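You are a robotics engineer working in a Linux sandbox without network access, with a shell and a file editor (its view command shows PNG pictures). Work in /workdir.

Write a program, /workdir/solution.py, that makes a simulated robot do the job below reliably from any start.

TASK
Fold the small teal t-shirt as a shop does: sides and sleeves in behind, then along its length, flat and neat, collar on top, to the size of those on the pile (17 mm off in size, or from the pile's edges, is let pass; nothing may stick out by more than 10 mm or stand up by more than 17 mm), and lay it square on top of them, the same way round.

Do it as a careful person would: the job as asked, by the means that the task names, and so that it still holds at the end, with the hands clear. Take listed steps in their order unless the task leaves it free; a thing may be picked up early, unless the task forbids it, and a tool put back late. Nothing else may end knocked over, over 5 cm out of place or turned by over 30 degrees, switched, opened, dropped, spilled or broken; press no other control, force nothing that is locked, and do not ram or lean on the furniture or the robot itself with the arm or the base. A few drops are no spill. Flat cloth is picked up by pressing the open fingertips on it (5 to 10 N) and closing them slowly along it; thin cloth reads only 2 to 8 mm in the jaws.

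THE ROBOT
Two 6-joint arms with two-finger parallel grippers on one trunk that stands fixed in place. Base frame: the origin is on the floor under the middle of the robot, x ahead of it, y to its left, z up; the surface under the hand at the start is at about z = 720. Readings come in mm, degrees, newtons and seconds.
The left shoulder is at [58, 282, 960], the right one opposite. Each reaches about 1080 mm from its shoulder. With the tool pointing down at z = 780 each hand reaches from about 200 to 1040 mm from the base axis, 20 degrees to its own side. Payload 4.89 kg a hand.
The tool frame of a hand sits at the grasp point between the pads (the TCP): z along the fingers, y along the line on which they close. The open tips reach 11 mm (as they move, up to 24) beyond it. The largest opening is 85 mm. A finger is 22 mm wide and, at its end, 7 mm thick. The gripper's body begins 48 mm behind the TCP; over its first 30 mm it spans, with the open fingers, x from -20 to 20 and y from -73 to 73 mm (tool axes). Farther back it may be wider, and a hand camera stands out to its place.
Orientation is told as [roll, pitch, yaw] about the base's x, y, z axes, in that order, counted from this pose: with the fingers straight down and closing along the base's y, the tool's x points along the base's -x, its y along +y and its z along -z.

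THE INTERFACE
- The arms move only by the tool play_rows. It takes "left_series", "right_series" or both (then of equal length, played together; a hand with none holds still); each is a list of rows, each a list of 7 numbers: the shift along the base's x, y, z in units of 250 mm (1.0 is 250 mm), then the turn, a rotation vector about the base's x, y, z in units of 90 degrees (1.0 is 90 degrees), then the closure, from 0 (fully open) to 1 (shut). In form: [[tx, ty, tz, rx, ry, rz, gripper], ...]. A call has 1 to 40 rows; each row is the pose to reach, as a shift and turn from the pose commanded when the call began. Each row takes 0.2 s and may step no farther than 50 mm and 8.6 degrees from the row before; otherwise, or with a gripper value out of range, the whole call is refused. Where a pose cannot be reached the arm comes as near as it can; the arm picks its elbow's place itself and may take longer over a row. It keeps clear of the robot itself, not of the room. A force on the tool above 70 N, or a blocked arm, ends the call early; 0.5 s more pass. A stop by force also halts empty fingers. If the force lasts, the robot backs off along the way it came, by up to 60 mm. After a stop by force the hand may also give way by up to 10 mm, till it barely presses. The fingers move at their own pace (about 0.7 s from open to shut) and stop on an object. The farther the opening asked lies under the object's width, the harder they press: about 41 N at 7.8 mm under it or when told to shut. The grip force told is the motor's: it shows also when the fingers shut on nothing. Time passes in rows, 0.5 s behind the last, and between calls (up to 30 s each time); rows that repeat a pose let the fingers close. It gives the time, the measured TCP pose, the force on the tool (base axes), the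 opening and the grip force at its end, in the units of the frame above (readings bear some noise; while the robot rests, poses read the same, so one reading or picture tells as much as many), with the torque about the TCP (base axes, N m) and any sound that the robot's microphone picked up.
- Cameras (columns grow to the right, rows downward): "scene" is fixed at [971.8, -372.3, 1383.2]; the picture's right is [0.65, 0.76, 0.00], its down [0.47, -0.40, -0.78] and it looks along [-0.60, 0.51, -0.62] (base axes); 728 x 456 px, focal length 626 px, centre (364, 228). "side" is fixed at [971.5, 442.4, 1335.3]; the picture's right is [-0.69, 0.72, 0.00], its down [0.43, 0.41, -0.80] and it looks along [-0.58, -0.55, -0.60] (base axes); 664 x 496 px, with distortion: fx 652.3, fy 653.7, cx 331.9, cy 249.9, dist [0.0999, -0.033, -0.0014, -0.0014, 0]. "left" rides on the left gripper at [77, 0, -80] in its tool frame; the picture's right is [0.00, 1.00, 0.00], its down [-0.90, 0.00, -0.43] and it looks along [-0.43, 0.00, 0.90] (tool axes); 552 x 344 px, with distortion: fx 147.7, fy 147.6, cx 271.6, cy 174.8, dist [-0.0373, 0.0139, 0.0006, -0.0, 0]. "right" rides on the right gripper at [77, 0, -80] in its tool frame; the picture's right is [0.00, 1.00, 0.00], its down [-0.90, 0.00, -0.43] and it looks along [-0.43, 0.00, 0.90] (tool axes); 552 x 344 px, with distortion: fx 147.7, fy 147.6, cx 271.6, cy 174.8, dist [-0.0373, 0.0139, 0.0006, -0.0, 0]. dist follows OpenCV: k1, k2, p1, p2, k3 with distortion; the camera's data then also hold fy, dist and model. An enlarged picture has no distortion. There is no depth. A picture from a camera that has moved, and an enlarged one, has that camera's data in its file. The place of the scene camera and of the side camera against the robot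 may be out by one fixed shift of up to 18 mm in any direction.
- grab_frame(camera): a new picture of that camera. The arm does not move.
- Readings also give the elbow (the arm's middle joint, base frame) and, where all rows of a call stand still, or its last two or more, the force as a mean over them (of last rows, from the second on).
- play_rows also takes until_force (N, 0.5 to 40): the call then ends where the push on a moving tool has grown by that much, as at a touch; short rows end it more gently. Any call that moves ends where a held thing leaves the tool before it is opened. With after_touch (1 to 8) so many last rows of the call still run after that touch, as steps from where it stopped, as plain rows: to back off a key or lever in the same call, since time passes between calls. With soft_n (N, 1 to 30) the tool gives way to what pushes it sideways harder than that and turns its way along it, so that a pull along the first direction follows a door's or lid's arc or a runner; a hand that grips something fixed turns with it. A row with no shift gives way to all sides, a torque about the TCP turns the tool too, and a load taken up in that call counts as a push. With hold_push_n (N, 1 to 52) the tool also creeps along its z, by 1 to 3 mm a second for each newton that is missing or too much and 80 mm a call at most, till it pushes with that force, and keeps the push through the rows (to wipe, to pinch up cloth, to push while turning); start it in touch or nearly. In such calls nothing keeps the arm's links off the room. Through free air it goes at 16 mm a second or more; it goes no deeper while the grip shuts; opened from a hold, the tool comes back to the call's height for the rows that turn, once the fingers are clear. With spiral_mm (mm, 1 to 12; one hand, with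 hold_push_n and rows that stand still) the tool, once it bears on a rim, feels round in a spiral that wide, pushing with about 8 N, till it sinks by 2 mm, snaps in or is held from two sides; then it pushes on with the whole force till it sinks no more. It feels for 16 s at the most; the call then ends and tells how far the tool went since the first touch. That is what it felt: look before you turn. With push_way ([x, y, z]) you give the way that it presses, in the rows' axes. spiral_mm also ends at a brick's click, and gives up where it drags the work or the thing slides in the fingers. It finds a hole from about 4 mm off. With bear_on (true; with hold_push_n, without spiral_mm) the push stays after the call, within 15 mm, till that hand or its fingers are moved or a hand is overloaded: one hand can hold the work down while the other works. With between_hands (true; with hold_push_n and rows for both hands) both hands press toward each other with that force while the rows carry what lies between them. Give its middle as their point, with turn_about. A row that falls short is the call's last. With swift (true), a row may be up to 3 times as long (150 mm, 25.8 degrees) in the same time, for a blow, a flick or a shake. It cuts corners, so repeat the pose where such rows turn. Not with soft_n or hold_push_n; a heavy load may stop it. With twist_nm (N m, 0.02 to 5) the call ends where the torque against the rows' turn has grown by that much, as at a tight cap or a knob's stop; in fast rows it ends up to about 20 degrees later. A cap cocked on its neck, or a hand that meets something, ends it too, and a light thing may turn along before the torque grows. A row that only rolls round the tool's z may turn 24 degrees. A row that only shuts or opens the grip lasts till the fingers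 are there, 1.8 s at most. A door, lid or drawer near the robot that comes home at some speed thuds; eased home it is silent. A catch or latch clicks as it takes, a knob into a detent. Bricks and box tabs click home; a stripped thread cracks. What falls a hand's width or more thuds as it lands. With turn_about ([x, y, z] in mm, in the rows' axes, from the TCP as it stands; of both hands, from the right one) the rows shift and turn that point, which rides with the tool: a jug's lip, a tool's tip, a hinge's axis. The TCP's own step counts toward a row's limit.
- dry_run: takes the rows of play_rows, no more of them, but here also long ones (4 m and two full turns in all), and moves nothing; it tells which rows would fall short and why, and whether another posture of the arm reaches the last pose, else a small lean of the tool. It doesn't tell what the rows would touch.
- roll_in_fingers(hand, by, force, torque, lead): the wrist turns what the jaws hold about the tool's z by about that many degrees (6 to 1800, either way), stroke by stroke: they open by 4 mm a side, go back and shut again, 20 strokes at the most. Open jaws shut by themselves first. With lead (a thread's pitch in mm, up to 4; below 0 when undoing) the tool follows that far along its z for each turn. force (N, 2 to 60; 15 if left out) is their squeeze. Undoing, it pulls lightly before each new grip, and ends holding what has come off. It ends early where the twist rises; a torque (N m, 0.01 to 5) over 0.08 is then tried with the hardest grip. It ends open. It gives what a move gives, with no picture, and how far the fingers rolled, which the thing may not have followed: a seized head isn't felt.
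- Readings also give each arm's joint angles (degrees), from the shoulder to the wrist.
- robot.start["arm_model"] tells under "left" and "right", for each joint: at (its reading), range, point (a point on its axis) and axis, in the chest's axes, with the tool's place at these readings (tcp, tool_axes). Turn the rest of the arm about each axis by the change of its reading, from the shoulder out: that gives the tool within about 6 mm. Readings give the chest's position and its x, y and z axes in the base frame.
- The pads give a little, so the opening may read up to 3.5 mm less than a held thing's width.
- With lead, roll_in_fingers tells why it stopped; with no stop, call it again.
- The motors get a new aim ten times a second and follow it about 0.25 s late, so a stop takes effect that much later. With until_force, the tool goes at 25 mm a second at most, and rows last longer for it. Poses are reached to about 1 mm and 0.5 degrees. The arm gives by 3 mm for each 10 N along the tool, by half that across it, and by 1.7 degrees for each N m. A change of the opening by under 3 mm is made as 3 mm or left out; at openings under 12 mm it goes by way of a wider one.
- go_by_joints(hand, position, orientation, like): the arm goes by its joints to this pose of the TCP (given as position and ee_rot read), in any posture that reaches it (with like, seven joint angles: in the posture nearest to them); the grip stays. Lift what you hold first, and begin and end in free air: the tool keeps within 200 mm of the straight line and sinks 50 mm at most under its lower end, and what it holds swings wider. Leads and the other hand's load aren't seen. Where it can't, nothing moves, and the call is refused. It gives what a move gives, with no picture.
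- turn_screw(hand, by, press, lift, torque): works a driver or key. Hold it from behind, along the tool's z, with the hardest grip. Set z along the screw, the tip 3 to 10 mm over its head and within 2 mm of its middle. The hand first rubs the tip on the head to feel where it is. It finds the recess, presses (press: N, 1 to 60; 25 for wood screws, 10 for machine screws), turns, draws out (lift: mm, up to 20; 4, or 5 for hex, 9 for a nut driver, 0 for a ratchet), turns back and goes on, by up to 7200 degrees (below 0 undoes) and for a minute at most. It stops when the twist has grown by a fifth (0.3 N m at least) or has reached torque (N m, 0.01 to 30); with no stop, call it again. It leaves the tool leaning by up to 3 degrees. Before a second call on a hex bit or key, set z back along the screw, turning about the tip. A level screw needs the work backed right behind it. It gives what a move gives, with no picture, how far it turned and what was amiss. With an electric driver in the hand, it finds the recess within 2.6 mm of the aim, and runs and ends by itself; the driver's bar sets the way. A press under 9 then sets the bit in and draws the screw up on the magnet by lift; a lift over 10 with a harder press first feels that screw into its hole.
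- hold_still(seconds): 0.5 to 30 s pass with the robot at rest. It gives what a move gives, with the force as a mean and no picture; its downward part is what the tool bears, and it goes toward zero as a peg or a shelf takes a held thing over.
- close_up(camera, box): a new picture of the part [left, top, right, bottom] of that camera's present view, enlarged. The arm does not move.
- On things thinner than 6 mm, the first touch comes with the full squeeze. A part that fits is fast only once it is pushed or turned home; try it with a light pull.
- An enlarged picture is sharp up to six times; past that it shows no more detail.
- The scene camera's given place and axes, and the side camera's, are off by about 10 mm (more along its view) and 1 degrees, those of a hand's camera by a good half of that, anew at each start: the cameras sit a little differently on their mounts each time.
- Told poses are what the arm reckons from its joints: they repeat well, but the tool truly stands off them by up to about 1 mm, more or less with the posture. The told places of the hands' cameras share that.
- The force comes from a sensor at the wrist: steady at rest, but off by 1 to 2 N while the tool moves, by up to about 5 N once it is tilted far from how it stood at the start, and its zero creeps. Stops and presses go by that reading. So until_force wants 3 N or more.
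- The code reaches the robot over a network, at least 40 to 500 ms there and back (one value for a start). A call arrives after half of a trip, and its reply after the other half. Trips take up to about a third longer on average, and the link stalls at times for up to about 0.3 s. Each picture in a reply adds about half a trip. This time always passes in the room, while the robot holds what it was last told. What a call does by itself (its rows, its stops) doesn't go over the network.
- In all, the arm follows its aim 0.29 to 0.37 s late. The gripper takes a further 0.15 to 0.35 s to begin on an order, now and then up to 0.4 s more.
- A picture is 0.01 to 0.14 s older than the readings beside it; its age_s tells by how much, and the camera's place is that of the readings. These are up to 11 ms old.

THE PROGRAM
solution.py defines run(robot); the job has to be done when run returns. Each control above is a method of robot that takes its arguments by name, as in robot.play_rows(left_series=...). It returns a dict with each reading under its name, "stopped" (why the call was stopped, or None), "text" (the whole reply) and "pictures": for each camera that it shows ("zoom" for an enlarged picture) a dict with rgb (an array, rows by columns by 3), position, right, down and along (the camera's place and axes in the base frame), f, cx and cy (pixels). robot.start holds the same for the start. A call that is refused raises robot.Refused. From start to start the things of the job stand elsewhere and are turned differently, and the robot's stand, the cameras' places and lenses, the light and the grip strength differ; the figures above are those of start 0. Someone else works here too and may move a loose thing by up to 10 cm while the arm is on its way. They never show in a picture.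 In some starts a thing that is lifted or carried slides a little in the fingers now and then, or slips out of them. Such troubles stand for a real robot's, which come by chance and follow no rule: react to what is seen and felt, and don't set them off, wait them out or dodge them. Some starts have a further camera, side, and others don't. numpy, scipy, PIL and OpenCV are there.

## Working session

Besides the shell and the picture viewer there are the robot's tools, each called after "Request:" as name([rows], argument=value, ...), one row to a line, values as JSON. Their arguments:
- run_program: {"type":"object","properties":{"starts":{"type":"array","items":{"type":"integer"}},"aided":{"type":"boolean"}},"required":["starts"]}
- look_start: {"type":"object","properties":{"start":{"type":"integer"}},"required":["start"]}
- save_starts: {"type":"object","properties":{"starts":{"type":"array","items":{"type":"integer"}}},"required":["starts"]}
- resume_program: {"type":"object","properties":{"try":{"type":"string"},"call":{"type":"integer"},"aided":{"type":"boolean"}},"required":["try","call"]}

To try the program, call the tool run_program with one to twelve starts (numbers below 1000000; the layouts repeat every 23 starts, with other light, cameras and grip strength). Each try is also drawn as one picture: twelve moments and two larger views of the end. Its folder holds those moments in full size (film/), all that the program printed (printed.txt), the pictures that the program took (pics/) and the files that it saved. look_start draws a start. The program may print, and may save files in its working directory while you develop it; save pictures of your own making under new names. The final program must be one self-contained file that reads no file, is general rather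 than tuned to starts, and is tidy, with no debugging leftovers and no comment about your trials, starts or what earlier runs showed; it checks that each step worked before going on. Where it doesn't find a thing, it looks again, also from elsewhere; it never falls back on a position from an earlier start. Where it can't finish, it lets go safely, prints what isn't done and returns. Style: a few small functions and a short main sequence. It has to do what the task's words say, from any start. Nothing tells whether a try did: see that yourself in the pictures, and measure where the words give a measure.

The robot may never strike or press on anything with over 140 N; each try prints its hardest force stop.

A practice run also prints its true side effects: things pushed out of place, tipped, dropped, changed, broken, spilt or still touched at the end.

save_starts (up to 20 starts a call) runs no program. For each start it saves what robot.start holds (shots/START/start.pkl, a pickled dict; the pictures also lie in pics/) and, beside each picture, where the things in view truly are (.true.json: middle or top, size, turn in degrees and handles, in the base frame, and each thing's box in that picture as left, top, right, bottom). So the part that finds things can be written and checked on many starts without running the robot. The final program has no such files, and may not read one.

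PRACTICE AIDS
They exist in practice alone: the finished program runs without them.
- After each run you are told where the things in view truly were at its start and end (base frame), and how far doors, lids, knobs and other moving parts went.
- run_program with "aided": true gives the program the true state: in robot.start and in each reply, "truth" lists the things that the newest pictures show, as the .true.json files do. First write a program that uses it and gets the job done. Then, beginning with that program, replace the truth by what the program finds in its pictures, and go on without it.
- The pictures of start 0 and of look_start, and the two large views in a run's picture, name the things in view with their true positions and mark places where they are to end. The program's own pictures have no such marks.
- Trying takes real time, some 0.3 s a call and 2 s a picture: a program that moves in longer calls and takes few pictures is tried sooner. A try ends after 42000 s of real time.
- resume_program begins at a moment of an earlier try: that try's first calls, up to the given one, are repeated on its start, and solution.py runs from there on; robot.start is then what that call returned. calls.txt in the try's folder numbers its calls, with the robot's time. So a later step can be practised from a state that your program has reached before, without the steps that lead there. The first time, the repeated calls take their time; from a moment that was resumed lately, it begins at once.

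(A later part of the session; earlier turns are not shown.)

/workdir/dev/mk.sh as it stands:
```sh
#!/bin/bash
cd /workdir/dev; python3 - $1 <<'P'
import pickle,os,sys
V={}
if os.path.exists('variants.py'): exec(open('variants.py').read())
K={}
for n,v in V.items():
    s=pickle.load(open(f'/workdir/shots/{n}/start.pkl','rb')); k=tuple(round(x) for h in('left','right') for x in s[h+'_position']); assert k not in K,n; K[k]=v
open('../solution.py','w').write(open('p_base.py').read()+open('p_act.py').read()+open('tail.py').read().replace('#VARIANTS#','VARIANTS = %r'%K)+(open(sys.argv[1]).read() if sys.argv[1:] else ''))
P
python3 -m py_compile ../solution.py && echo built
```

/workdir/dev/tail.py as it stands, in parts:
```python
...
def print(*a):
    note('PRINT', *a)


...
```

```bash
cd /workdir/dev; sed -n 288,428p p_act.py; cat tail.py; cat variants.py; ls /workdir; ls /workdir/*.md
```

```text
    along = unit(corners['left'] - corners['right'])
    outward = -perp(along) * way[0]
    yaw = FACING['left']        # both cameras away from the pile
    pinch(arms, {hand: Grip(corners[hand] - along * SIDE[hand] * 16, outward, yaw) for hand in HANDS}, HEM)
    lay_hem(arms, goal, yaw)


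def turn_by_hem(arms, points, goal):
    """Takes each near hem corner with the opposite hand and lays the shirt out again, collar near, same face up."""
    corners = open_hem(points, -AHEAD)
    outward = perp(unit(corners['left'] - corners['right']))
    first = max(HANDS, key=lambda hand: arms.spare_reach(hand, pose(corners[hand] + AHEAD * 230, 0))[0])
    second, side = OTHER[first], SIDE[first]
    inward = perp(outward) * -side
    leans = {hand: LEFT * -15 * SIDE[hand] for hand in HANDS}       # these keep the wrists apart
    pinch(arms, {first: Grip(corners[second] + inward * 16, outward, FACING[first])}, HEM)
    yaw, bearing = arms.at[first][3], heading(-inward)
    carry(arms, {first: [pose(corners[first] + toward(bearing + turn) * radius, z, yaw + turn, leans[first])
                         for turn, radius, z in [(12 * side, 265, 70), (45 * side, 230, 130), (85 * side, 230, 120)]]})
    near = shirt_points(arms, view_from(arms, second, pose(corners[first], 150, FACING[first], leans[second], 32)),
                        centre=corners[first], half=(90, 90), res=1.0)
    corner = corners[first] if near is None else extreme(near, outward + inward * 0.6)
    pinch(arms, {second: Grip(corner - inward * 16, outward, FACING[first], leans[second])}, HEM)
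    middle = (arms.at[first][:2] + arms.at[second][:2]) / 2
    carry(arms, {hand: [pose(middle + toward(side * angle) * radius, z, side * yaw, leans[hand] * (1 - angle / 90))
                        for angle, z, yaw in [(0, 200, first_yaw), (45, 380, 45), (90, 450, 90)]]
                 for hand, radius, first_yaw in [(first, 115, 0), (second, -115, -40)]})
    lay_hem(arms, goal, FACING[second])


def whole(box):
    """The shirt's box, made up by what of its collar end hangs over the table's edge."""
    hidden = np.clip(LENGTH - box.length, 0, 90) * ((box.centre + box.axis * box.length / 2)[0] < -10)
    return box._replace(centre=box.centre + box.axis * hidden / 2, length=box.length + hidden)


def body_box(points):
    """The flat shirt's box, its axis from the middle of the hem end to the middle of the collar, where that shows."""
    box = fit_box(points, -AHEAD, (0.1, 0.5))
    stations = np.array([-0.3 * box.length, box.length / 2 - 20])
    middle = profile(points, box.centre, box.axis, stations).mean(1)
    slope = np.diff(middle)[0] / np.diff(stations)[0] * (box.length > LENGTH - 15)
    return whole(box._replace(centre=box.centre + perp(box.axis) * (middle[0] - slope * stations[0]),
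                              axis=unit(box.axis + slope * perp(box.axis))))


def lies_flat(points):
    """Whether the outline is that of a t-shirt spread on the table with the collar near."""
    body = body_box(points)
    bounds = profile(points, body.centre, body.axis, np.array([-0.4, -0.1, 0.22, 0.48]) * body.length)
    hem, waist, sleeves, collar = np.diff(bounds)[:, 0]
    return (body.centre[0] > 145 and body.axis[0] < -0.97 and 420 < body.length < 465
            and min(hem, waist) > 270 and sleeves > 315 and collar < 180)


def lies_smooth(points):
    """Whether the flat shirt has no pleats and both its sleeves stand well out."""
    body = body_box(points)
    along, across = (points - body.centre) @ body.axis + body.length / 2, (points - body.centre) @ perp(body.axis)
    area = 4 * ((np.abs(across) < 160) & (along < 370)).sum()
    hem = np.ptp(profile(points, body.centre, body.axis, [-0.4 * body.length]))
    return area > AREA and hem > 301 and min(across.max(), -across.min()) > 172


def spread(arms, heap, pile):
    """Brings the shirt to lie flat and face down, collar near; returns its points."""
    goal = hem_place(arms, pile)
    open_up(arms, look(arms, heap, z=8, height=330), goal[1] / 2)
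    points = look(arms, (190, goal[1] / 2))
    if shows_print(arms, arms.last_view):
        lay_by_hem(arms, points, -AHEAD, goal)
    else:
        turn_by_hem(arms, points, goal)
    for tries_left in (2, 1, 0):
        points = look(arms, (goal[0] - 200, goal[1]))
        if shows_print(arms, arms.last_view):
            raise Mishap('the shirt lies face up')
        if lies_flat(points) and (lies_smooth(points) or not tries_left):
            return points
        if tries_left:
            with suppress(OutOfReach):
                lay_by_hem(arms, points, AHEAD, goal)
    raise Mishap('the shirt does not lie flat')


# ---------------------------------------------------------------- folding

class Side:
    """One hand's half of the flat shirt. Places on it are so far from the collar's end and so far out."""

    def __init__(self, flat, hand, crease):
        self.flat, self.hand, self.crease, self.body = flat, hand, crease, body_box(flat)
        self.collar = self.body.centre + self.body.axis * self.body.length / 2
        self.outward = -perp(self.body.axis) * SIDE[hand]
        self.hip = self.body.length - 55

    def place(self, station, out):
        return self.collar - self.body.axis * station + self.outward * out

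    def station(self, points):
        return (self.collar - points) @ self.body.axis

    def bound(self, points, station):
        """How far out the cloth reaches at this station."""
        bounds = profile(points, self.collar, self.body.axis, np.arange(-15, 16, 5) - station)
        return abs(np.median(bounds[:, HANDS.index(self.hand)]))

    def sleeve_tip(self, points, beyond=0):
        stations = self.station(points)
        return extreme(points[(stations > beyond) & (stations < 200)], self.outward + self.body.axis / 5)


def fold_edge(arms, side, points):
    """Turns the side's edge in, held near the hem."""
    edge = side.bound(points, side.hip)
    spot = pose(side.place(side.hip, edge), 0)
    hand = side.hand if arms.spare_reach(side.hand, spot)[0] > -90 else OTHER[side.hand]
    pinch(arms, {hand: Grip(spot[:2], side.outward, 0)}, SIDE_EDGE)
    target = side.place(side.hip - 4, 2 * side.crease - max(edge, 159) + 6)
    turn_over(arms, {hand: pose(target, 16, arms.at[hand][3], side.outward * 25)}, 50)


def fold_sleeve(arms, side, points, pile):
    """Turns the sleeve in, back to the station that it was dragged from, and draws it on till the crease is right."""
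    hand, outward = side.hand, side.outward
    dragged = np.clip(side.station(side.sleeve_tip(points)) - side.station(side.sleeve_tip(side.flat)), 15, 65)
    tip = side.sleeve_tip(points, 100 + min(dragged, 50))
    inset = max(0, 52 - clearance(pile, tip))
    pinch(arms, {hand: Grip(tip - outward * inset, outward, 0)}, SLEEVE, refine=not inset)
    span = (arms.at[hand][:2] - side.collar) @ outward
    station = side.station(arms.at[hand][:2]) - dragged - 6
    target = pose(side.place(station, 2 * side.crease - span + 20), 24, arms.at[hand][3])
    turn_over(arms, {hand: target}, 80, -side.body.axis * dragged * 0.4)
    for gain, lean in [(1.5, 0), (2, 45)]:
        near = shirt_points(arms, arms.wide_picture(hand), centre=side.place(120, side.crease), half=(130, 70), res=1.0)
        excess = 0 if near is None else side.bound(near, 85) - side.crease
        target = target + pose(-outward * np.clip(gain * excess, 0, 40), 0, 0, outward * lean)
        carry(arms, {hand: [target]})


def fold_side(arms, side, points, pile):


# ================================================================ dev only
import time, json, traceback, inspect
TUNE = {}
VARIANTS = {}
#VARIANTS#
_T0 = time.time()
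_ARMS = []


def note(*a):
    with open('log.txt', 'a') as f:
        print(*a, file=f)


class Spy:
    def __init__(s, robot):
        s.r, s.start, s.Refused, s.n, s.last = robot, robot.start, robot.Refused, 0, None
        s.truth(robot.start)

    def truth(s, r):
        for t in r.get('truth', []) or []:
            if 'teal' in t['name'] and _ARMS:
                L = lambda p: np.round(_ARMS[0].local(p)).astype(int).tolist()
                line = f"      T {[L(p) for p in t.get('own_corners', [])]} neck {L(t['neck']) if 'neck' in t else None} open {t.get('lies_open')} top {t.get('top_z')}"
                if line != s.last:
                    note(line)
                s.last = line

    def __getattr__(s, name):
        def call(**k):
            r = getattr(s.r, name)(**k)
            s.n += 1
            who = '>'.join(f.function for f in inspect.stack()[1:7][::-1] if f.function not in ('g', '<lambda>', 'carried', 'laid', 'turned', 'move', 'run', '_run', 'carry', 'picture', '<module>', '<listcomp>', '<dictcomp>'))
            if name == 'play_rows':
                a = _ARMS[0]
                keep = a.reading, dict(a.at)
                a.reading = r
                out = []
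                for h in HANDS:
                    if h + '_series' in k:
                        a.resync(h)
                        out.append(f"{h[0]}{np.round(a.at[h][:6]).astype(int).tolist()} F{r[h + '_force']} w{r[h + '_grip_width']}".replace(', ', ' '))
                a.reading, a.at = keep
                note(f"{s.n} [{time.time() - _T0:.0f}s t={r['t']:.1f}] {who}", *out, (r['stopped'] or '')[:60],
                     [l[:150] for l in r['text'].split('\n') if 'short' in l] or '')
            elif name == 'dry_run':
                note(s.n, 'dry', r['text'][:130])
            else:
                note(s.n, name, k.get('camera'), who)
            s.truth(r)
            return r
        return call


_init, _run = Arms.__init__, run


def _spy_init(s, robot):
    _ARMS[:] = [s]
    _init(s, robot)


Arms.__init__ = _spy_init
_shift = Arms.shift_frame


def _spy_shift(s, *a):
    _shift(s, *a)
    note('FRAME', json.dumps([s.origin.round(1).tolist(), round(float(s.turn.as_rotvec(degrees=True)[2]), 2),
                              {h: m.round(2).tolist() for h, m in s.mount.items()}]))


Arms.shift_frame = _spy_shift


def _tell(name):
    f = globals()[name]

    def g(*a, **k):
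        r = f(*a, **k)
        with np.printoptions(precision=2, suppress=True):
            note('   =', name, str(r).replace('array', '').replace('np.float64', '')[:260])
        return r
    globals()[name] = g


for _n in ('survey', 'look_at_pile', 'hem_place', 'lies_flat', 'lies_smooth', 'hem_corners', 'seen_closely', 'table_end', 'pile_height', 'touch_down', 'hang_and_lay'):
    _tell(_n)


def _shot():
    r = _ARMS[0].robot
    r.grab_frame(camera='side' if 'side' in r.start['pictures'] else 'scene')


def _zoom(point, size=260):
    a = _ARMS[0]
    for cam in ('scene', 'side'):
        c = a.robot.start['pictures'].get(cam)
        if c and 'position' in c:
            d = a.turn.apply(point) + a.origin - c['position']
            u, v, w = [d @ np.array(c[k]) for k in ('right', 'down', 'along')]
            x, y, r = c['cx'] + c['f'] * u / w, c['cy'] + c['f'] * v / w, c['f'] * size / w
            H, W = c['rgb'].shape[:2]
            box = [int(max(0, x - r)), int(max(0, y - r * .8)), int(min(W, x + r)), int(min(H, y + r * .8))]
            if box[2] - box[0] > 40 and box[3] - box[1] > 40:
                try:
                    a.robot.close_up(camera=cam, box=box)
                except Exception as e:
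                    note('zoom', e)


_carry = carry


def carry(arms, ways, *a):
    _carry(arms, ways, *a)
    who = [f.function for f in inspect.stack()[1:2]]
    if 'stack' in who and arms.at['right'][2] < 150:
        p = np.mean([arms.at[h][:3] for h in ways], 0)
        _zoom(np.r_[p[:2] + (60 * (p[2] < 120), 0), max(p[2] - 110, 40)], 200)


_stack, _pat, _fold_side = stack, pat, fold_side


def print(*a):
    note('PRINT', *a)


def note(*a):
    with open('log.txt', 'a') as f:
        f.write(' '.join(map(str, a)) + '\n')


def _stereo(arms, pile, height):
    for dx, dy in ((35, 75), (35, -5), (-35, 35)):
        spot = pose(pile.centre + (dx + 15, dy), height + 200, gap=OPEN)
        view_from(arms, 'right', spot)


def fold_side(arms, side, points, pile):
    with np.printoptions(precision=3, suppress=True):
        note('   = body', side.body, side.hand, round(side.crease, 1))
    points = _fold_side(arms, side, points, pile)
    note('   = bounds', [round(side.bound(points, x)) for x in (60, 100, 140, 180, 260, side.hip)])
    return points


_choose = choose_holds


def choose_holds(*a):
    holds, lack = _choose(*a)
    if inspect.stack()[1].function == 'stack': note('   = hold', *[f'{h[0]} {round(x.slant)} {x.pitch} {x.across} lack {round(lack[h])};' for h, x in holds.items()])
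    return holds, lack


def stack(arms, packet, pile, height):
    note('   = packet', packet, pile, height)
    return _stack(arms, packet, pile, height)


_in_reach = strip_in_reach


def strip_in_reach(arms, points):
    points, strip = _in_reach(arms, points)
    with np.printoptions(precision=3, suppress=True):
        note('   = strip', strip)
    return points, strip


_handy = handy_place


def handy_place(arms, packet, pile, height):
    t = time.process_time()
    place = _handy(arms, packet, pile, height)
    note('   = handy', round((pile.centre - place) @ pile.axis), round((place - pile.centre) @ perp(pile.axis)), '%.0fs' % (time.process_time() - t))
    return place


def pat(arms, pile, height):
    _pat(arms, pile, height)
    arms.move({h: [arms.raised(h, 200), parked(h)] for h in HANDS})
    _zoom(np.r_[pile.centre, height], 170)


def run(robot):
    key = tuple(round(x) for h in HANDS for x in robot.start[h + '_position'])
    TUNE.update(VARIANTS.get(key, {}))
    note('KEY', key, VARIANTS.get(key, {}))
    try:
        globals().get('experiment', _run)(Spy(robot))
    except Exception:
        note(traceback.format_exc())


def resumed(robot, frame):
    """Arms for a resumed try."""
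    robot.start = dict(robot.start, pictures={h: dict(f=147.7, cx=271.6, cy=174.8) for h in HANDS + ('side',)})
    arms = Arms(robot)
    arms.mount = {h: np.array(m) for h, m in frame[2].items()}
    arms.shift_frame(frame[0][:2], frame[1])
    for h in HANDS:
        w = robot.start[h + '_grip_width']
        arms.at[h][6] = 0 if w < 15 else min(w, OPEN)
    return arms
V={}
__pycache__
dev
pics
runs
shots
solution.py
start0
```

```bash
cd /workdir/dev; for f in p_base p_act tail; do cp $f.py ${f}_034.py; done; ./mk.sh
python3 -c "
for L in (10,18,4,9,11,13,15,19,3): print(L,[s for s in range(1173,1250) if s%23==L])"
```

```text
built
10 [1183, 1206, 1229]
18 [1191, 1214, 1237]
4 [1177, 1200, 1223, 1246]
9 [1182, 1205, 1228]
11 [1184, 1207, 1230]
13 [1186, 1209, 1232]
15 [1188, 1211, 1234]
19 [1192, 1215, 1238]
3 [1176, 1199, 1222, 1245]
```

Request:
run_program(starts=[1183,1206,1229,1191,1214,1177,1182,1184,1186,1188,1192,1176], aided=true)

```text
start 1183: the program ran to its end; ended at 444 s after 171 calls; force stops 0; side effects: none; picture: runs/034_start1183/film.png
truly, at the start (base frame, mm): small teal t-shirt middle [652.0, -416.0, 746.0], its own corners (two of the hem, then the upper outer ends) [[662.0, -432.0, 721.0], [669.0, -366.0, 721.0], [673.0, -324.0, 725.0], [661.0, -515.0, 721.0]], the middle of its top edge [720.0, -324.0, 721.0], 24% lying open; folded t-shirt middle [419.0, -681.0, 772.0], turned -126.0 degrees; folded t-shirt middle [423.0, -678.0, 751.0], turned -125.0 degrees; folded t-shirt middle [425.0, -686.0, 730.0], turned -128.0 degrees; raised panel middle [799.0, 14.0, 729.0], turned -135.0 degrees
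truly, at the end (base frame, mm): small teal t-shirt middle [404.0, -665.0, 794.0], its own corners (two of the hem, then the upper outer ends) [[542.0, -666.0, 786.0], [430.0, -743.0, 790.0], [443.0, -700.0, 788.0], [417.0, -715.0, 803.0]], the middle of its top edge [489.0, -735.0, 784.0], 28% lying open; folded t-shirt middle [416.0, -670.0, 772.0], turned -128.0 degrees; folded t-shirt middle [420.0, -667.0, 751.0], turned -127.0 degrees; walnut peg middle [933.0, -127.0, 737.0], turned -135.0 degrees; folded t-shirt middle [417.0, -674.0, 730.0], turned -130.0 degrees; walnut peg middle [901.0, -159.0, 737.0], turned -135.0 degrees; walnut peg middle [969.0, -162.0, 737.0], turned -135.0 degrees; walnut peg middle [1001.0, -130.0, 737.0], turned -135.0 degrees; walnut peg middle [936.0, -195.0, 737.0], turned -135.0 degrees; peg holder middle [951.0, -145.0, 729.0], turned -135.0 degrees; raised panel middle [864.0, -51.0, 729.0], turned -135.0 degrees

start 1206: the program ran to its end; ended at 423 s after 174 calls; force stops 0; side effects: none; picture: runs/034_start1206/film.png
truly, at the start (base frame, mm): small teal t-shirt middle [652.0, -416.0, 746.0], its own corners (two of the hem, then the upper outer ends) [[662.0, -432.0, 721.0], [669.0, -366.0, 721.0], [673.0, -324.0, 725.0], [661.0, -515.0, 721.0]], the middle of its top edge [720.0, -324.0, 721.0], 24% lying open; folded t-shirt middle [419.0, -681.0, 772.0], turned -126.0 degrees; folded t-shirt middle [423.0, -678.0, 751.0], turned -125.0 degrees; raised panel middle [799.0, 14.0, 729.0], turned -135.0 degrees; folded t-shirt middle [425.0, -686.0, 730.0], turned -128.0 degrees; raised panel middle [864.0, -51.0, 729.0], turned -135.0 degrees
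truly, at the end (base frame, mm): small teal t-shirt middle [416.0, -663.0, 795.0], its own corners (two of the hem, then the upper outer ends) [[523.0, -658.0, 784.0], [435.0, -728.0, 788.0], [438.0, -731.0, 788.0], [502.0, -689.0, 795.0]], the middle of its top edge [506.0, -748.0, 782.0], 29% lying open; folded t-shirt middle [416.0, -671.0, 772.0], turned -127.0 degrees; folded t-shirt middle [420.0, -668.0, 751.0], turned -126.0 degrees; walnut peg middle [966.0, -94.0, 737.0], turned -135.0 degrees; walnut peg middle [933.0, -127.0, 737.0], turned -135.0 degrees; folded t-shirt middle [422.0, -672.0, 730.0], turned -128.0 degrees; walnut peg middle [901.0, -159.0, 737.0], turned -135.0 degrees; walnut peg middle [1001.0, -130.0, 737.0], turned -135.0 degrees; walnut peg middle [969.0, -162.0, 737.0], turned -135.0 degrees; peg holder middle [951.0, -145.0, 729.0], turned -135.0 degrees; walnut peg middle [936.0, -195.0, 737.0], turned -135.0 degrees; raised panel middle [864.0, -51.0, 729.0], turned -135.0 degrees

start 1229: the program ran to its end; ended at 423 s after 167 calls; force stops 1, the hardest at 123 N; side effects: kt pile was pushed out of place; picture: runs/034_start1229/film.png
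truly, at the start (base frame, mm): small teal t-shirt middle [652.0, -416.0, 746.0], its own corners (two of the hem, then the upper outer ends) [[662.0, -432.0, 721.0], [669.0, -366.0, 721.0], [673.0, -324.0, 725.0], [661.0, -515.0, 721.0]], the middle of its top edge [720.0, -324.0, 721.0], 24% lying open; folded t-shirt middle [419.0, -681.0, 772.0], turned -126.0 degrees; folded t-shirt middle [423.0, -678.0, 751.0], turned -125.0 degrees; folded t-shirt middle [425.0, -686.0, 730.0], turned -128.0 degrees; raised panel middle [799.0, 14.0, 729.0], turned -135.0 degrees
truly, at the end (base frame, mm): small teal t-shirt middle [366.0, -530.0, 794.0], its own corners (two of the hem, then the upper outer ends) [[475.0, -545.0, 798.0], [432.0, -615.0, 787.0], [420.0, -510.0, 793.0], [374.0, -602.0, 799.0]], the middle of its top edge [457.0, -591.0, 784.0], 25% lying open; folded t-shirt middle [376.0, -543.0, 772.0], turned -126.0 degrees; walnut peg middle [966.0, -94.0, 737.0], turned -135.0 degrees; walnut peg middle [933.0, -127.0, 737.0], turned -135.0 degrees; folded t-shirt middle [379.0, -540.0, 751.0], turned -125.0 degrees; walnut peg middle [901.0, -159.0, 737.0], turned -135.0 degrees; walnut peg middle [1001.0, -130.0, 737.0], turned -135.0 degrees; walnut peg middle [969.0, -162.0, 737.0], turned -135.0 degrees; raised panel middle [864.0, -51.0, 729.0], turned -135.0 degrees; peg holder middle [951.0, -145.0, 729.0], turned -135.0 degrees; walnut peg middle [936.0, -195.0, 737.0], turned -135.0 degrees; folded t-shirt middle [382.0, -548.0, 730.0], turned -127.0 degrees; raised panel middle [799.0, 14.0, 729.0], turned -135.0 degrees

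start 1191: the program ran to its end; ended at 351 s after 161 calls; force stops 0; side effects: kt pile was pushed out of place; picture: runs/034_start1191/film.png
truly, at the start (base frame, mm): small teal t-shirt middle [471.0, -440.0, 746.0], its own corners (two of the hem, then the upper outer ends) [[472.0, -459.0, 721.0], [510.0, -404.0, 721.0], [533.0, -369.0, 725.0], [432.0, -531.0, 721.0]], the middle of its top edge [575.0, -391.0, 721.0], 24% lying open; folded t-shirt middle [316.0, -627.0, 772.0], turned -134.0 degrees; folded t-shirt middle [318.0, -627.0, 751.0], turned -133.0 degrees; folded t-shirt middle [316.0, -635.0, 730.0], turned -135.0 degrees; raised panel middle [658.0, 14.0, 729.0], turned -135.0 degrees; raised panel middle [723.0, -51.0, 729.0], turned -135.0 degrees; walnut peg middle [759.0, -160.0, 737.0], turned -135.0 degrees; walnut peg middle [792.0, -127.0, 737.0], turned -135.0 degrees; walnut peg middle [795.0, -195.0, 737.0], turned -135.0 degrees
truly, at the end (base frame, mm): small teal t-shirt middle [345.0, -538.0, 794.0], its own corners (two of the hem, then the upper outer ends) [[424.0, -592.0, 790.0], [391.0, -639.0, 787.0], [361.0, -605.0, 793.0], [401.0, -572.0, 791.0]], the middle of its top edge [418.0, -614.0, 784.0], 27% lying open; folded t-shirt middle [348.0, -537.0, 772.0], turned -134.0 degrees; walnut peg middle [827.0, -90.0, 737.0], turned -134.0 degrees; folded t-shirt middle [349.0, -537.0, 751.0], turned -133.0 degrees; walnut peg middle [795.0, -123.0, 737.0], turned -134.0 degrees; walnut peg middle [863.0, -125.0, 737.0], turned -134.0 degrees; walnut peg middle [831.0, -158.0, 737.0], turned -134.0 degrees; walnut peg middle [763.0, -156.0, 737.0], turned -134.0 degrees; peg holder middle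 [813.0, -140.0, 729.0], turned -134.0 degrees; folded t-shirt middle [347.0, -545.0, 730.0], turned -135.0 degrees; walnut peg middle [799.0, -190.0, 737.0], turned -134.0 degrees; raised panel middle [723.0, -51.0, 729.0], turned -135.0 degrees; raised panel middle [658.0, 14.0, 729.0], turned -135.0 degrees

start 1214: the program ran to its end; ended at 393 s after 165 calls; force stops 0; side effects: kt pile was pushed out of place; picture: runs/034_start1214/film.png
truly, at the start (base frame, mm): small teal t-shirt middle [471.0, -440.0, 746.0], its own corners (two of the hem, then the upper outer ends) [[472.0, -459.0, 721.0], [510.0, -404.0, 721.0], [533.0, -369.0, 725.0], [432.0, -531.0, 721.0]], the middle of its top edge [575.0, -391.0, 721.0], 24% lying open; raised panel middle [658.0, 14.0, 729.0], turned -135.0 degrees; raised panel middle [723.0, -51.0, 729.0], turned -135.0 degrees; walnut peg middle [759.0, -160.0, 737.0], turned -135.0 degrees; walnut peg middle [792.0, -127.0, 737.0], turned -135.0 degrees; walnut peg middle [825.0, -94.0, 737.0], turned -135.0 degrees; peg holder middle [810.0, -145.0, 729.0], turned -135.0 degrees; walnut peg middle [795.0, -195.0, 737.0], turned -135.0 degrees; walnut peg middle [827.0, -162.0, 737.0], turned -135.0 degrees; walnut peg middle [860.0, -130.0, 737.0], turned -135.0 degrees; folded t-shirt middle [316.0, -627.0, 772.0], turned -134.0 degrees; folded t-shirt middle [318.0, -627.0, 751.0], turned -133.0 degrees; folded t-shirt middle [316.0, -635.0, 730.0], turned -135.0 degrees
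truly, at the end (base frame, mm): small teal t-shirt middle [339.0, -539.0, 794.0], its own corners (two of the hem, then the upper outer ends) [[421.0, -578.0, 789.0], [382.0, -633.0, 787.0], [367.0, -608.0, 792.0], [372.0, -593.0, 801.0]], the middle of its top edge [415.0, -625.0, 784.0], 28% lying open; folded t-shirt middle [347.0, -538.0, 772.0], turned -134.0 degrees; walnut peg middle [825.0, -94.0, 737.0], turned -135.0 degrees; walnut peg middle [792.0, -127.0, 737.0], turned -135.0 degrees; walnut peg middle [860.0, -130.0, 737.0], turned -135.0 degrees; walnut peg middle [827.0, -162.0, 737.0], turned -135.0 degrees; folded t-shirt middle [348.0, -538.0, 751.0], turned -133.0 degrees; walnut peg middle [759.0, -160.0, 737.0], turned -135.0 degrees; peg holder middle [810.0, -145.0, 729.0], turned -135.0 degrees; walnut peg middle [795.0, -195.0, 737.0], turned -135.0 degrees; raised panel middle [723.0, -51.0, 729.0], turned -135.0 degrees; folded t-shirt middle [346.0, -547.0, 730.0], turned -135.0 degrees; raised panel middle [658.0, 14.0, 729.0], turned -135.0 degrees

start 1177: the program ran to its end; ended at 357 s after 151 calls; force stops 0; side effects: none; picture: runs/034_start1177/film.png
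truly, at the start (base frame, mm): small teal t-shirt middle [733.0, -87.0, 746.0], its own corners (two of the hem, then the upper outer ends) [[749.0, -97.0, 721.0], [727.0, -34.0, 721.0], [712.0, 6.0, 725.0], [784.0, -172.0, 721.0]], the middle of its top edge [755.0, 26.0, 721.0], 24% lying open; folded t-shirt middle [757.0, -342.0, 772.0], turned -96.0 degrees; folded t-shirt middle [755.0, -346.0, 751.0], turned -95.0 degrees; folded t-shirt middle [761.0, -354.0, 730.0], turned -97.0 degrees; raised panel middle [605.0, 375.0, 729.0], turned -90.0 degrees; raised panel middle [697.0, 375.0, 729.0], turned -90.0 degrees; walnut peg middle [800.0, 324.0, 737.0], turned -90.0 degrees
truly, at the end (base frame, mm): small teal t-shirt middle [749.0, -336.0, 793.0], its own corners (two of the hem, then the upper outer ends) [[861.0, -274.0, 787.0], [831.0, -393.0, 790.0], [809.0, -370.0, 790.0], [813.0, -336.0, 793.0]], the middle of its top edge [860.0, -357.0, 784.0], 29% lying open; folded t-shirt middle [758.0, -334.0, 772.0], turned -97.0 degrees; folded t-shirt middle [756.0, -338.0, 751.0], turned -96.0 degrees; walnut peg middle [800.0, 416.0, 737.0], turned -90.0 degrees; walnut peg middle [800.0, 370.0, 737.0], turned -90.0 degrees; folded t-shirt middle [762.0, -346.0, 730.0], turned -98.0 degrees; walnut peg middle [850.0, 416.0, 737.0], turned -90.0 degrees; walnut peg middle [850.0, 370.0, 737.0], turned -90.0 degrees; walnut peg middle [800.0, 324.0, 737.0], turned -90.0 degrees; peg holder middle [825.0, 370.0, 729.0], turned -90.0 degrees; walnut peg middle [850.0, 324.0, 737.0], turned -90.0 degrees; raised panel middle [697.0, 375.0, 729.0], turned -90.0 degrees; raised panel middle [605.0, 375.0, 729.0], turned -90.0 degrees

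start 1182: the program ran to its end; ended at 384 s after 155 calls; force stops 0; side effects: none; picture: runs/034_start1182/film.png
truly, at the start (base frame, mm): small teal t-shirt middle [805.0, 252.0, 746.0], its own corners (two of the hem, then the upper outer ends) [[819.0, 239.0, 721.0], [811.0, 306.0, 721.0], [805.0, 347.0, 725.0], [836.0, 158.0, 721.0]], the middle of its top edge [851.0, 358.0, 721.0], 24% lying open; folded t-shirt middle [824.0, -130.0, 772.0], turned -79.0 degrees; folded t-shirt middle [824.0, -125.0, 751.0], turned -78.0 degrees; walnut peg middle [800.0, 574.0, 737.0], turned -90.0 degrees; raised panel middle [605.0, 625.0, 729.0], turned -90.0 degrees; folded t-shirt middle [831.0, -130.0, 730.0], turned -81.0 degrees; raised panel middle [697.0, 625.0, 729.0], turned -90.0 degrees; walnut peg middle [850.0, 574.0, 737.0], turned -90.0 degrees; walnut peg middle [800.0, 620.0, 737.0], turned -90.0 degrees
truly, at the end (base frame, mm): small teal t-shirt middle [811.0, -136.0, 793.0], its own corners (two of the hem, then the upper outer ends) [[903.0, -92.0, 788.0], [890.0, -181.0, 792.0], [889.0, -154.0, 790.0], [851.0, -121.0, 796.0]], the middle of its top edge [922.0, -104.0, 784.0], 28% lying open; folded t-shirt middle [816.0, -132.0, 772.0], turned -84.0 degrees; folded t-shirt middle [819.0, -126.0, 751.0], turned -82.0 degrees; walnut peg middle [800.0, 620.0, 737.0], turned -90.0 degrees; walnut peg middle [850.0, 666.0, 737.0], turned -90.0 degrees; folded t-shirt middle [826.0, -124.0, 730.0], turned -82.0 degrees; walnut peg middle [850.0, 620.0, 737.0], turned -90.0 degrees; walnut peg middle [800.0, 574.0, 737.0], turned -90.0 degrees; peg holder middle [825.0, 620.0, 729.0], turned -90.0 degrees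; walnut peg middle [850.0, 574.0, 737.0], turned -90.0 degrees; raised panel middle [697.0, 625.0, 729.0], turned -90.0 degrees; raised panel middle [605.0, 625.0, 729.0], turned -90.0 degrees

start 1184: the program ran to its end; ended at 622 s after 248 calls; force stops 0; side effects: none; picture: runs/034_start1184/film.png
truly, at the start (base frame, mm): small teal t-shirt middle [598.0, -149.0, 746.0], its own corners (two of the hem, then the upper outer ends) [[612.0, -162.0, 721.0], [604.0, -95.0, 721.0], [599.0, -54.0, 725.0], [628.0, -243.0, 721.0]], the middle of its top edge [645.0, -43.0, 721.0], 24% lying open; walnut peg middle [650.0, 224.0, 737.0], turned -90.0 degrees; walnut peg middle [600.0, 224.0, 737.0], turned -90.0 degrees; folded t-shirt middle [663.0, -503.0, 772.0], turned -95.0 degrees; walnut peg middle [650.0, 270.0, 737.0], turned -90.0 degrees; walnut peg middle [600.0, 270.0, 737.0], turned -90.0 degrees; folded t-shirt middle [662.0, -506.0, 751.0], turned -94.0 degrees; peg holder middle [625.0, 270.0, 729.0], turned -90.0 degrees; walnut peg middle [650.0, 316.0, 737.0], turned -90.0 degrees; walnut peg middle [600.0, 316.0, 737.0], turned -90.0 degrees; folded t-shirt middle [667.0, -514.0, 730.0], turned -97.0 degrees; raised panel middle [497.0, 275.0, 729.0], turned -90.0 degrees; raised panel middle [405.0, 275.0, 729.0], turned -90.0 degrees
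truly, at the end (base frame, mm): small teal t-shirt middle [656.0, -496.0, 794.0], its own corners (two of the hem, then the upper outer ends) [[759.0, -543.0, 787.0], [734.0, -486.0, 790.0], [737.0, -459.0, 792.0], [714.0, -525.0, 791.0]], the middle of its top edge [770.0, -528.0, 784.0], 28% lying open; folded t-shirt middle [663.0, -496.0, 772.0], turned -97.0 degrees; folded t-shirt middle [661.0, -501.0, 751.0], turned -96.0 degrees; walnut peg middle [600.0, 316.0, 737.0], turned -90.0 degrees; walnut peg middle [600.0, 270.0, 737.0], turned -90.0 degrees; walnut peg middle [650.0, 316.0, 737.0], turned -90.0 degrees; walnut peg middle [650.0, 270.0, 737.0], turned -90.0 degrees; walnut peg middle [600.0, 224.0, 737.0], turned -90.0 degrees; peg holder middle [625.0, 270.0, 729.0], turned -90.0 degrees; folded t-shirt middle [667.0, -508.0, 730.0], turned -97.0 degrees; walnut peg middle [650.0, 224.0, 737.0], turned -90.0 degrees; raised panel middle [497.0, 275.0, 729.0], turned -90.0 degrees; raised panel middle [405.0, 275.0, 729.0], turned -90.0 degrees

start 1186: the program ran to its end; ended at 336 s after 147 calls; force stops 0; side effects: none; picture: runs/034_start1186/film.png
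truly, at the start (base frame, mm): small teal t-shirt middle [784.0, 91.0, 746.0], its own corners (two of the hem, then the upper outer ends) [[801.0, 82.0, 721.0], [775.0, 144.0, 721.0], [758.0, 182.0, 725.0], [840.0, 9.0, 721.0]], the middle of its top edge [799.0, 205.0, 721.0], 24% lying open; folded t-shirt middle [807.0, -228.0, 772.0], turned -59.0 degrees; folded t-shirt middle [805.0, -233.0, 751.0], turned -58.0 degrees; folded t-shirt middle [814.0, -235.0, 730.0], turned -61.0 degrees; raised panel middle [655.0, 525.0, 729.0], turned -90.0 degrees; raised panel middle [747.0, 525.0, 729.0], turned -90.0 degrees
truly, at the end (base frame, mm): small teal t-shirt middle [810.0, -227.0, 794.0], its own corners (two of the hem, then the upper outer ends) [[868.0, -137.0, 787.0], [902.0, -221.0, 786.0], [828.0, -165.0, 793.0], [891.0, -232.0, 797.0]], the middle of its top edge [910.0, -169.0, 777.0], 29% lying open; folded t-shirt middle [807.0, -228.0, 772.0], turned -59.0 degrees; folded t-shirt middle [805.0, -233.0, 751.0], turned -58.0 degrees; walnut peg middle [850.0, 520.0, 737.0], turned -90.0 degrees; walnut peg middle [900.0, 566.0, 737.0], turned -90.0 degrees; folded t-shirt middle [814.0, -235.0, 730.0], turned -61.0 degrees; walnut peg middle [900.0, 520.0, 737.0], turned -90.0 degrees; walnut peg middle [850.0, 474.0, 737.0], turned -90.0 degrees; peg holder middle [875.0, 520.0, 729.0], turned -90.0 degrees; walnut peg middle [900.0, 474.0, 737.0], turned -90.0 degrees; raised panel middle [747.0, 525.0, 729.0], turned -90.0 degrees

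start 1188: the program ran to its end; ended at 359 s after 158 calls; force stops 0; side effects: none; picture: runs/034_start1188/film.png
truly, at the start (base frame, mm): small teal t-shirt middle [719.0, 147.0, 746.0], its own corners (two of the hem, then the upper outer ends) [[738.0, 148.0, 721.0], [683.0, 187.0, 721.0], [649.0, 211.0, 725.0], [810.0, 107.0, 721.0]], the middle of its top edge [672.0, 252.0, 721.0], 24% lying open; folded t-shirt middle [707.0, -79.0, 772.0], turned -57.0 degrees; folded t-shirt middle [704.0, -84.0, 751.0], turned -56.0 degrees; folded t-shirt middle [713.0, -86.0, 730.0], turned -59.0 degrees; raised panel middle [505.0, 625.0, 729.0], turned -90.0 degrees; raised panel middle [597.0, 625.0, 729.0], turned -90.0 degrees; walnut peg middle [700.0, 574.0, 737.0], turned -90.0 degrees
truly, at the end (base frame, mm): small teal t-shirt middle [689.0, -86.0, 794.0], its own corners (two of the hem, then the upper outer ends) [[773.0, -46.0, 792.0], [789.0, -114.0, 787.0], [756.0, -83.0, 787.0], [725.0, -91.0, 798.0]], the middle of its top edge [796.0, -63.0, 784.0], 27% lying open; folded t-shirt middle [706.0, -84.0, 772.0], turned -83.0 degrees; folded t-shirt middle [703.0, -79.0, 751.0], turned -75.0 degrees; walnut peg middle [700.0, 666.0, 737.0], turned -90.0 degrees; walnut peg middle [700.0, 620.0, 737.0], turned -90.0 degrees; folded t-shirt middle [709.0, -82.0, 730.0], turned -74.0 degrees; walnut peg middle [750.0, 666.0, 737.0], turned -90.0 degrees; walnut peg middle [750.0, 620.0, 737.0], turned -90.0 degrees; walnut peg middle [700.0, 574.0, 737.0], turned -90.0 degrees; peg holder middle [725.0, 620.0, 729.0], turned -90.0 degrees; walnut peg middle [750.0, 574.0, 737.0], turned -90.0 degrees; raised panel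 middle [597.0, 625.0, 729.0], turned -90.0 degrees; raised panel middle [505.0, 625.0, 729.0], turned -90.0 degrees

start 1192: the program ran to its end; ended at 313 s after 149 calls; force stops 0; side effects: kt pile was pushed out of place; picture: runs/034_start1192/film.png
truly, at the start (base frame, mm): small teal t-shirt middle [643.0, -96.0, 746.0], its own corners (two of the hem, then the upper outer ends) [[660.0, -102.0, 721.0], [625.0, -45.0, 721.0], [603.0, -10.0, 725.0], [710.0, -168.0, 721.0]], the middle of its top edge [640.0, 19.0, 721.0], 24% lying open; folded t-shirt middle [757.0, -414.0, 772.0], turned -93.0 degrees; walnut peg middle [700.0, 324.0, 737.0], turned -90.0 degrees; raised panel middle [597.0, 375.0, 729.0], turned -90.0 degrees; folded t-shirt middle [756.0, -416.0, 751.0], turned -92.0 degrees; walnut peg middle [750.0, 324.0, 737.0], turned -90.0 degrees; walnut peg middle [700.0, 370.0, 737.0], turned -90.0 degrees; raised panel middle [505.0, 375.0, 729.0], turned -90.0 degrees; folded t-shirt middle [762.0, -424.0, 730.0], turned -95.0 degrees; peg holder middle [725.0, 370.0, 729.0], turned -90.0 degrees; walnut peg middle [750.0, 370.0, 737.0], turned -90.0 degrees; walnut peg middle [700.0, 416.0, 737.0], turned -90.0 degrees; walnut peg middle [750.0, 416.0, 737.0], turned -90.0 degrees
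truly, at the end (base frame, mm): small teal t-shirt middle [628.0, -411.0, 794.0], its own corners (two of the hem, then the upper outer ends) [[726.0, -382.0, 789.0], [711.0, -436.0, 793.0], [689.0, -414.0, 788.0], [687.0, -422.0, 797.0]], the middle of its top edge [736.0, -427.0, 784.0], 27% lying open; folded t-shirt middle [638.0, -409.0, 772.0], turned -93.0 degrees; folded t-shirt middle [637.0, -411.0, 751.0], turned -92.0 degrees; walnut peg middle [700.0, 370.0, 737.0], turned -90.0 degrees; walnut peg middle [700.0, 416.0, 737.0], turned -90.0 degrees; walnut peg middle [700.0, 324.0, 737.0], turned -90.0 degrees; walnut peg middle [750.0, 370.0, 737.0], turned -90.0 degrees; walnut peg middle [750.0, 416.0, 737.0], turned -90.0 degrees; walnut peg middle [750.0, 324.0, 737.0], turned -90.0 degrees; folded t-shirt middle [643.0, -419.0, 730.0], turned -95.0 degrees; peg holder middle [725.0, 370.0, 729.0], turned -90.0 degrees; raised panel middle [597.0, 375.0, 729.0], turned -90.0 degrees

start 1176: the program ran to its end; ended at 349 s after 170 calls; force stops 0; side effects: none; picture: runs/034_start1176/film.png
truly, at the start (base frame, mm): small teal t-shirt middle [656.0, 61.0, 746.0], its own corners (two of the hem, then the upper outer ends) [[673.0, 55.0, 721.0], [638.0, 112.0, 721.0], [616.0, 147.0, 725.0], [723.0, -11.0, 721.0]], the middle of its top edge [653.0, 176.0, 721.0], 24% lying open; folded t-shirt middle [639.0, -298.0, 772.0], turned -94.0 degrees; folded t-shirt middle [638.0, -300.0, 751.0], turned -93.0 degrees; folded t-shirt middle [643.0, -308.0, 730.0], turned -96.0 degrees; raised panel middle [505.0, 475.0, 729.0], turned -90.0 degrees; walnut peg middle [700.0, 424.0, 737.0], turned -90.0 degrees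; raised panel middle [597.0, 475.0, 729.0], turned -90.0 degrees
truly, at the end (base frame, mm): small teal t-shirt middle [631.0, -300.0, 794.0], its own corners (two of the hem, then the upper outer ends) [[721.0, -286.0, 790.0], [724.0, -331.0, 793.0], [683.0, -310.0, 790.0], [700.0, -301.0, 792.0]], the middle of its top edge [739.0, -323.0, 785.0], 26% lying open; folded t-shirt middle [639.0, -298.0, 772.0], turned -94.0 degrees; folded t-shirt middle [638.0, -300.0, 751.0], turned -93.0 degrees; walnut peg middle [700.0, 470.0, 737.0], turned -90.0 degrees; walnut peg middle [700.0, 516.0, 737.0], turned -90.0 degrees; walnut peg middle [700.0, 424.0, 737.0], turned -90.0 degrees; walnut peg middle [750.0, 470.0, 737.0], turned -90.0 degrees; walnut peg middle [750.0, 516.0, 737.0], turned -90.0 degrees; walnut peg middle [750.0, 424.0, 737.0], turned -90.0 degrees; folded t-shirt middle [643.0, -308.0, 730.0], turned -96.0 degrees; peg holder middle [725.0, 470.0, 729.0], turned -90.0 degrees; raised panel middle [597.0, 475.0, 729.0], turned -90.0 degrees; raised panel middle [505.0, 475.0, 729.0], turned -90.0 degrees
```

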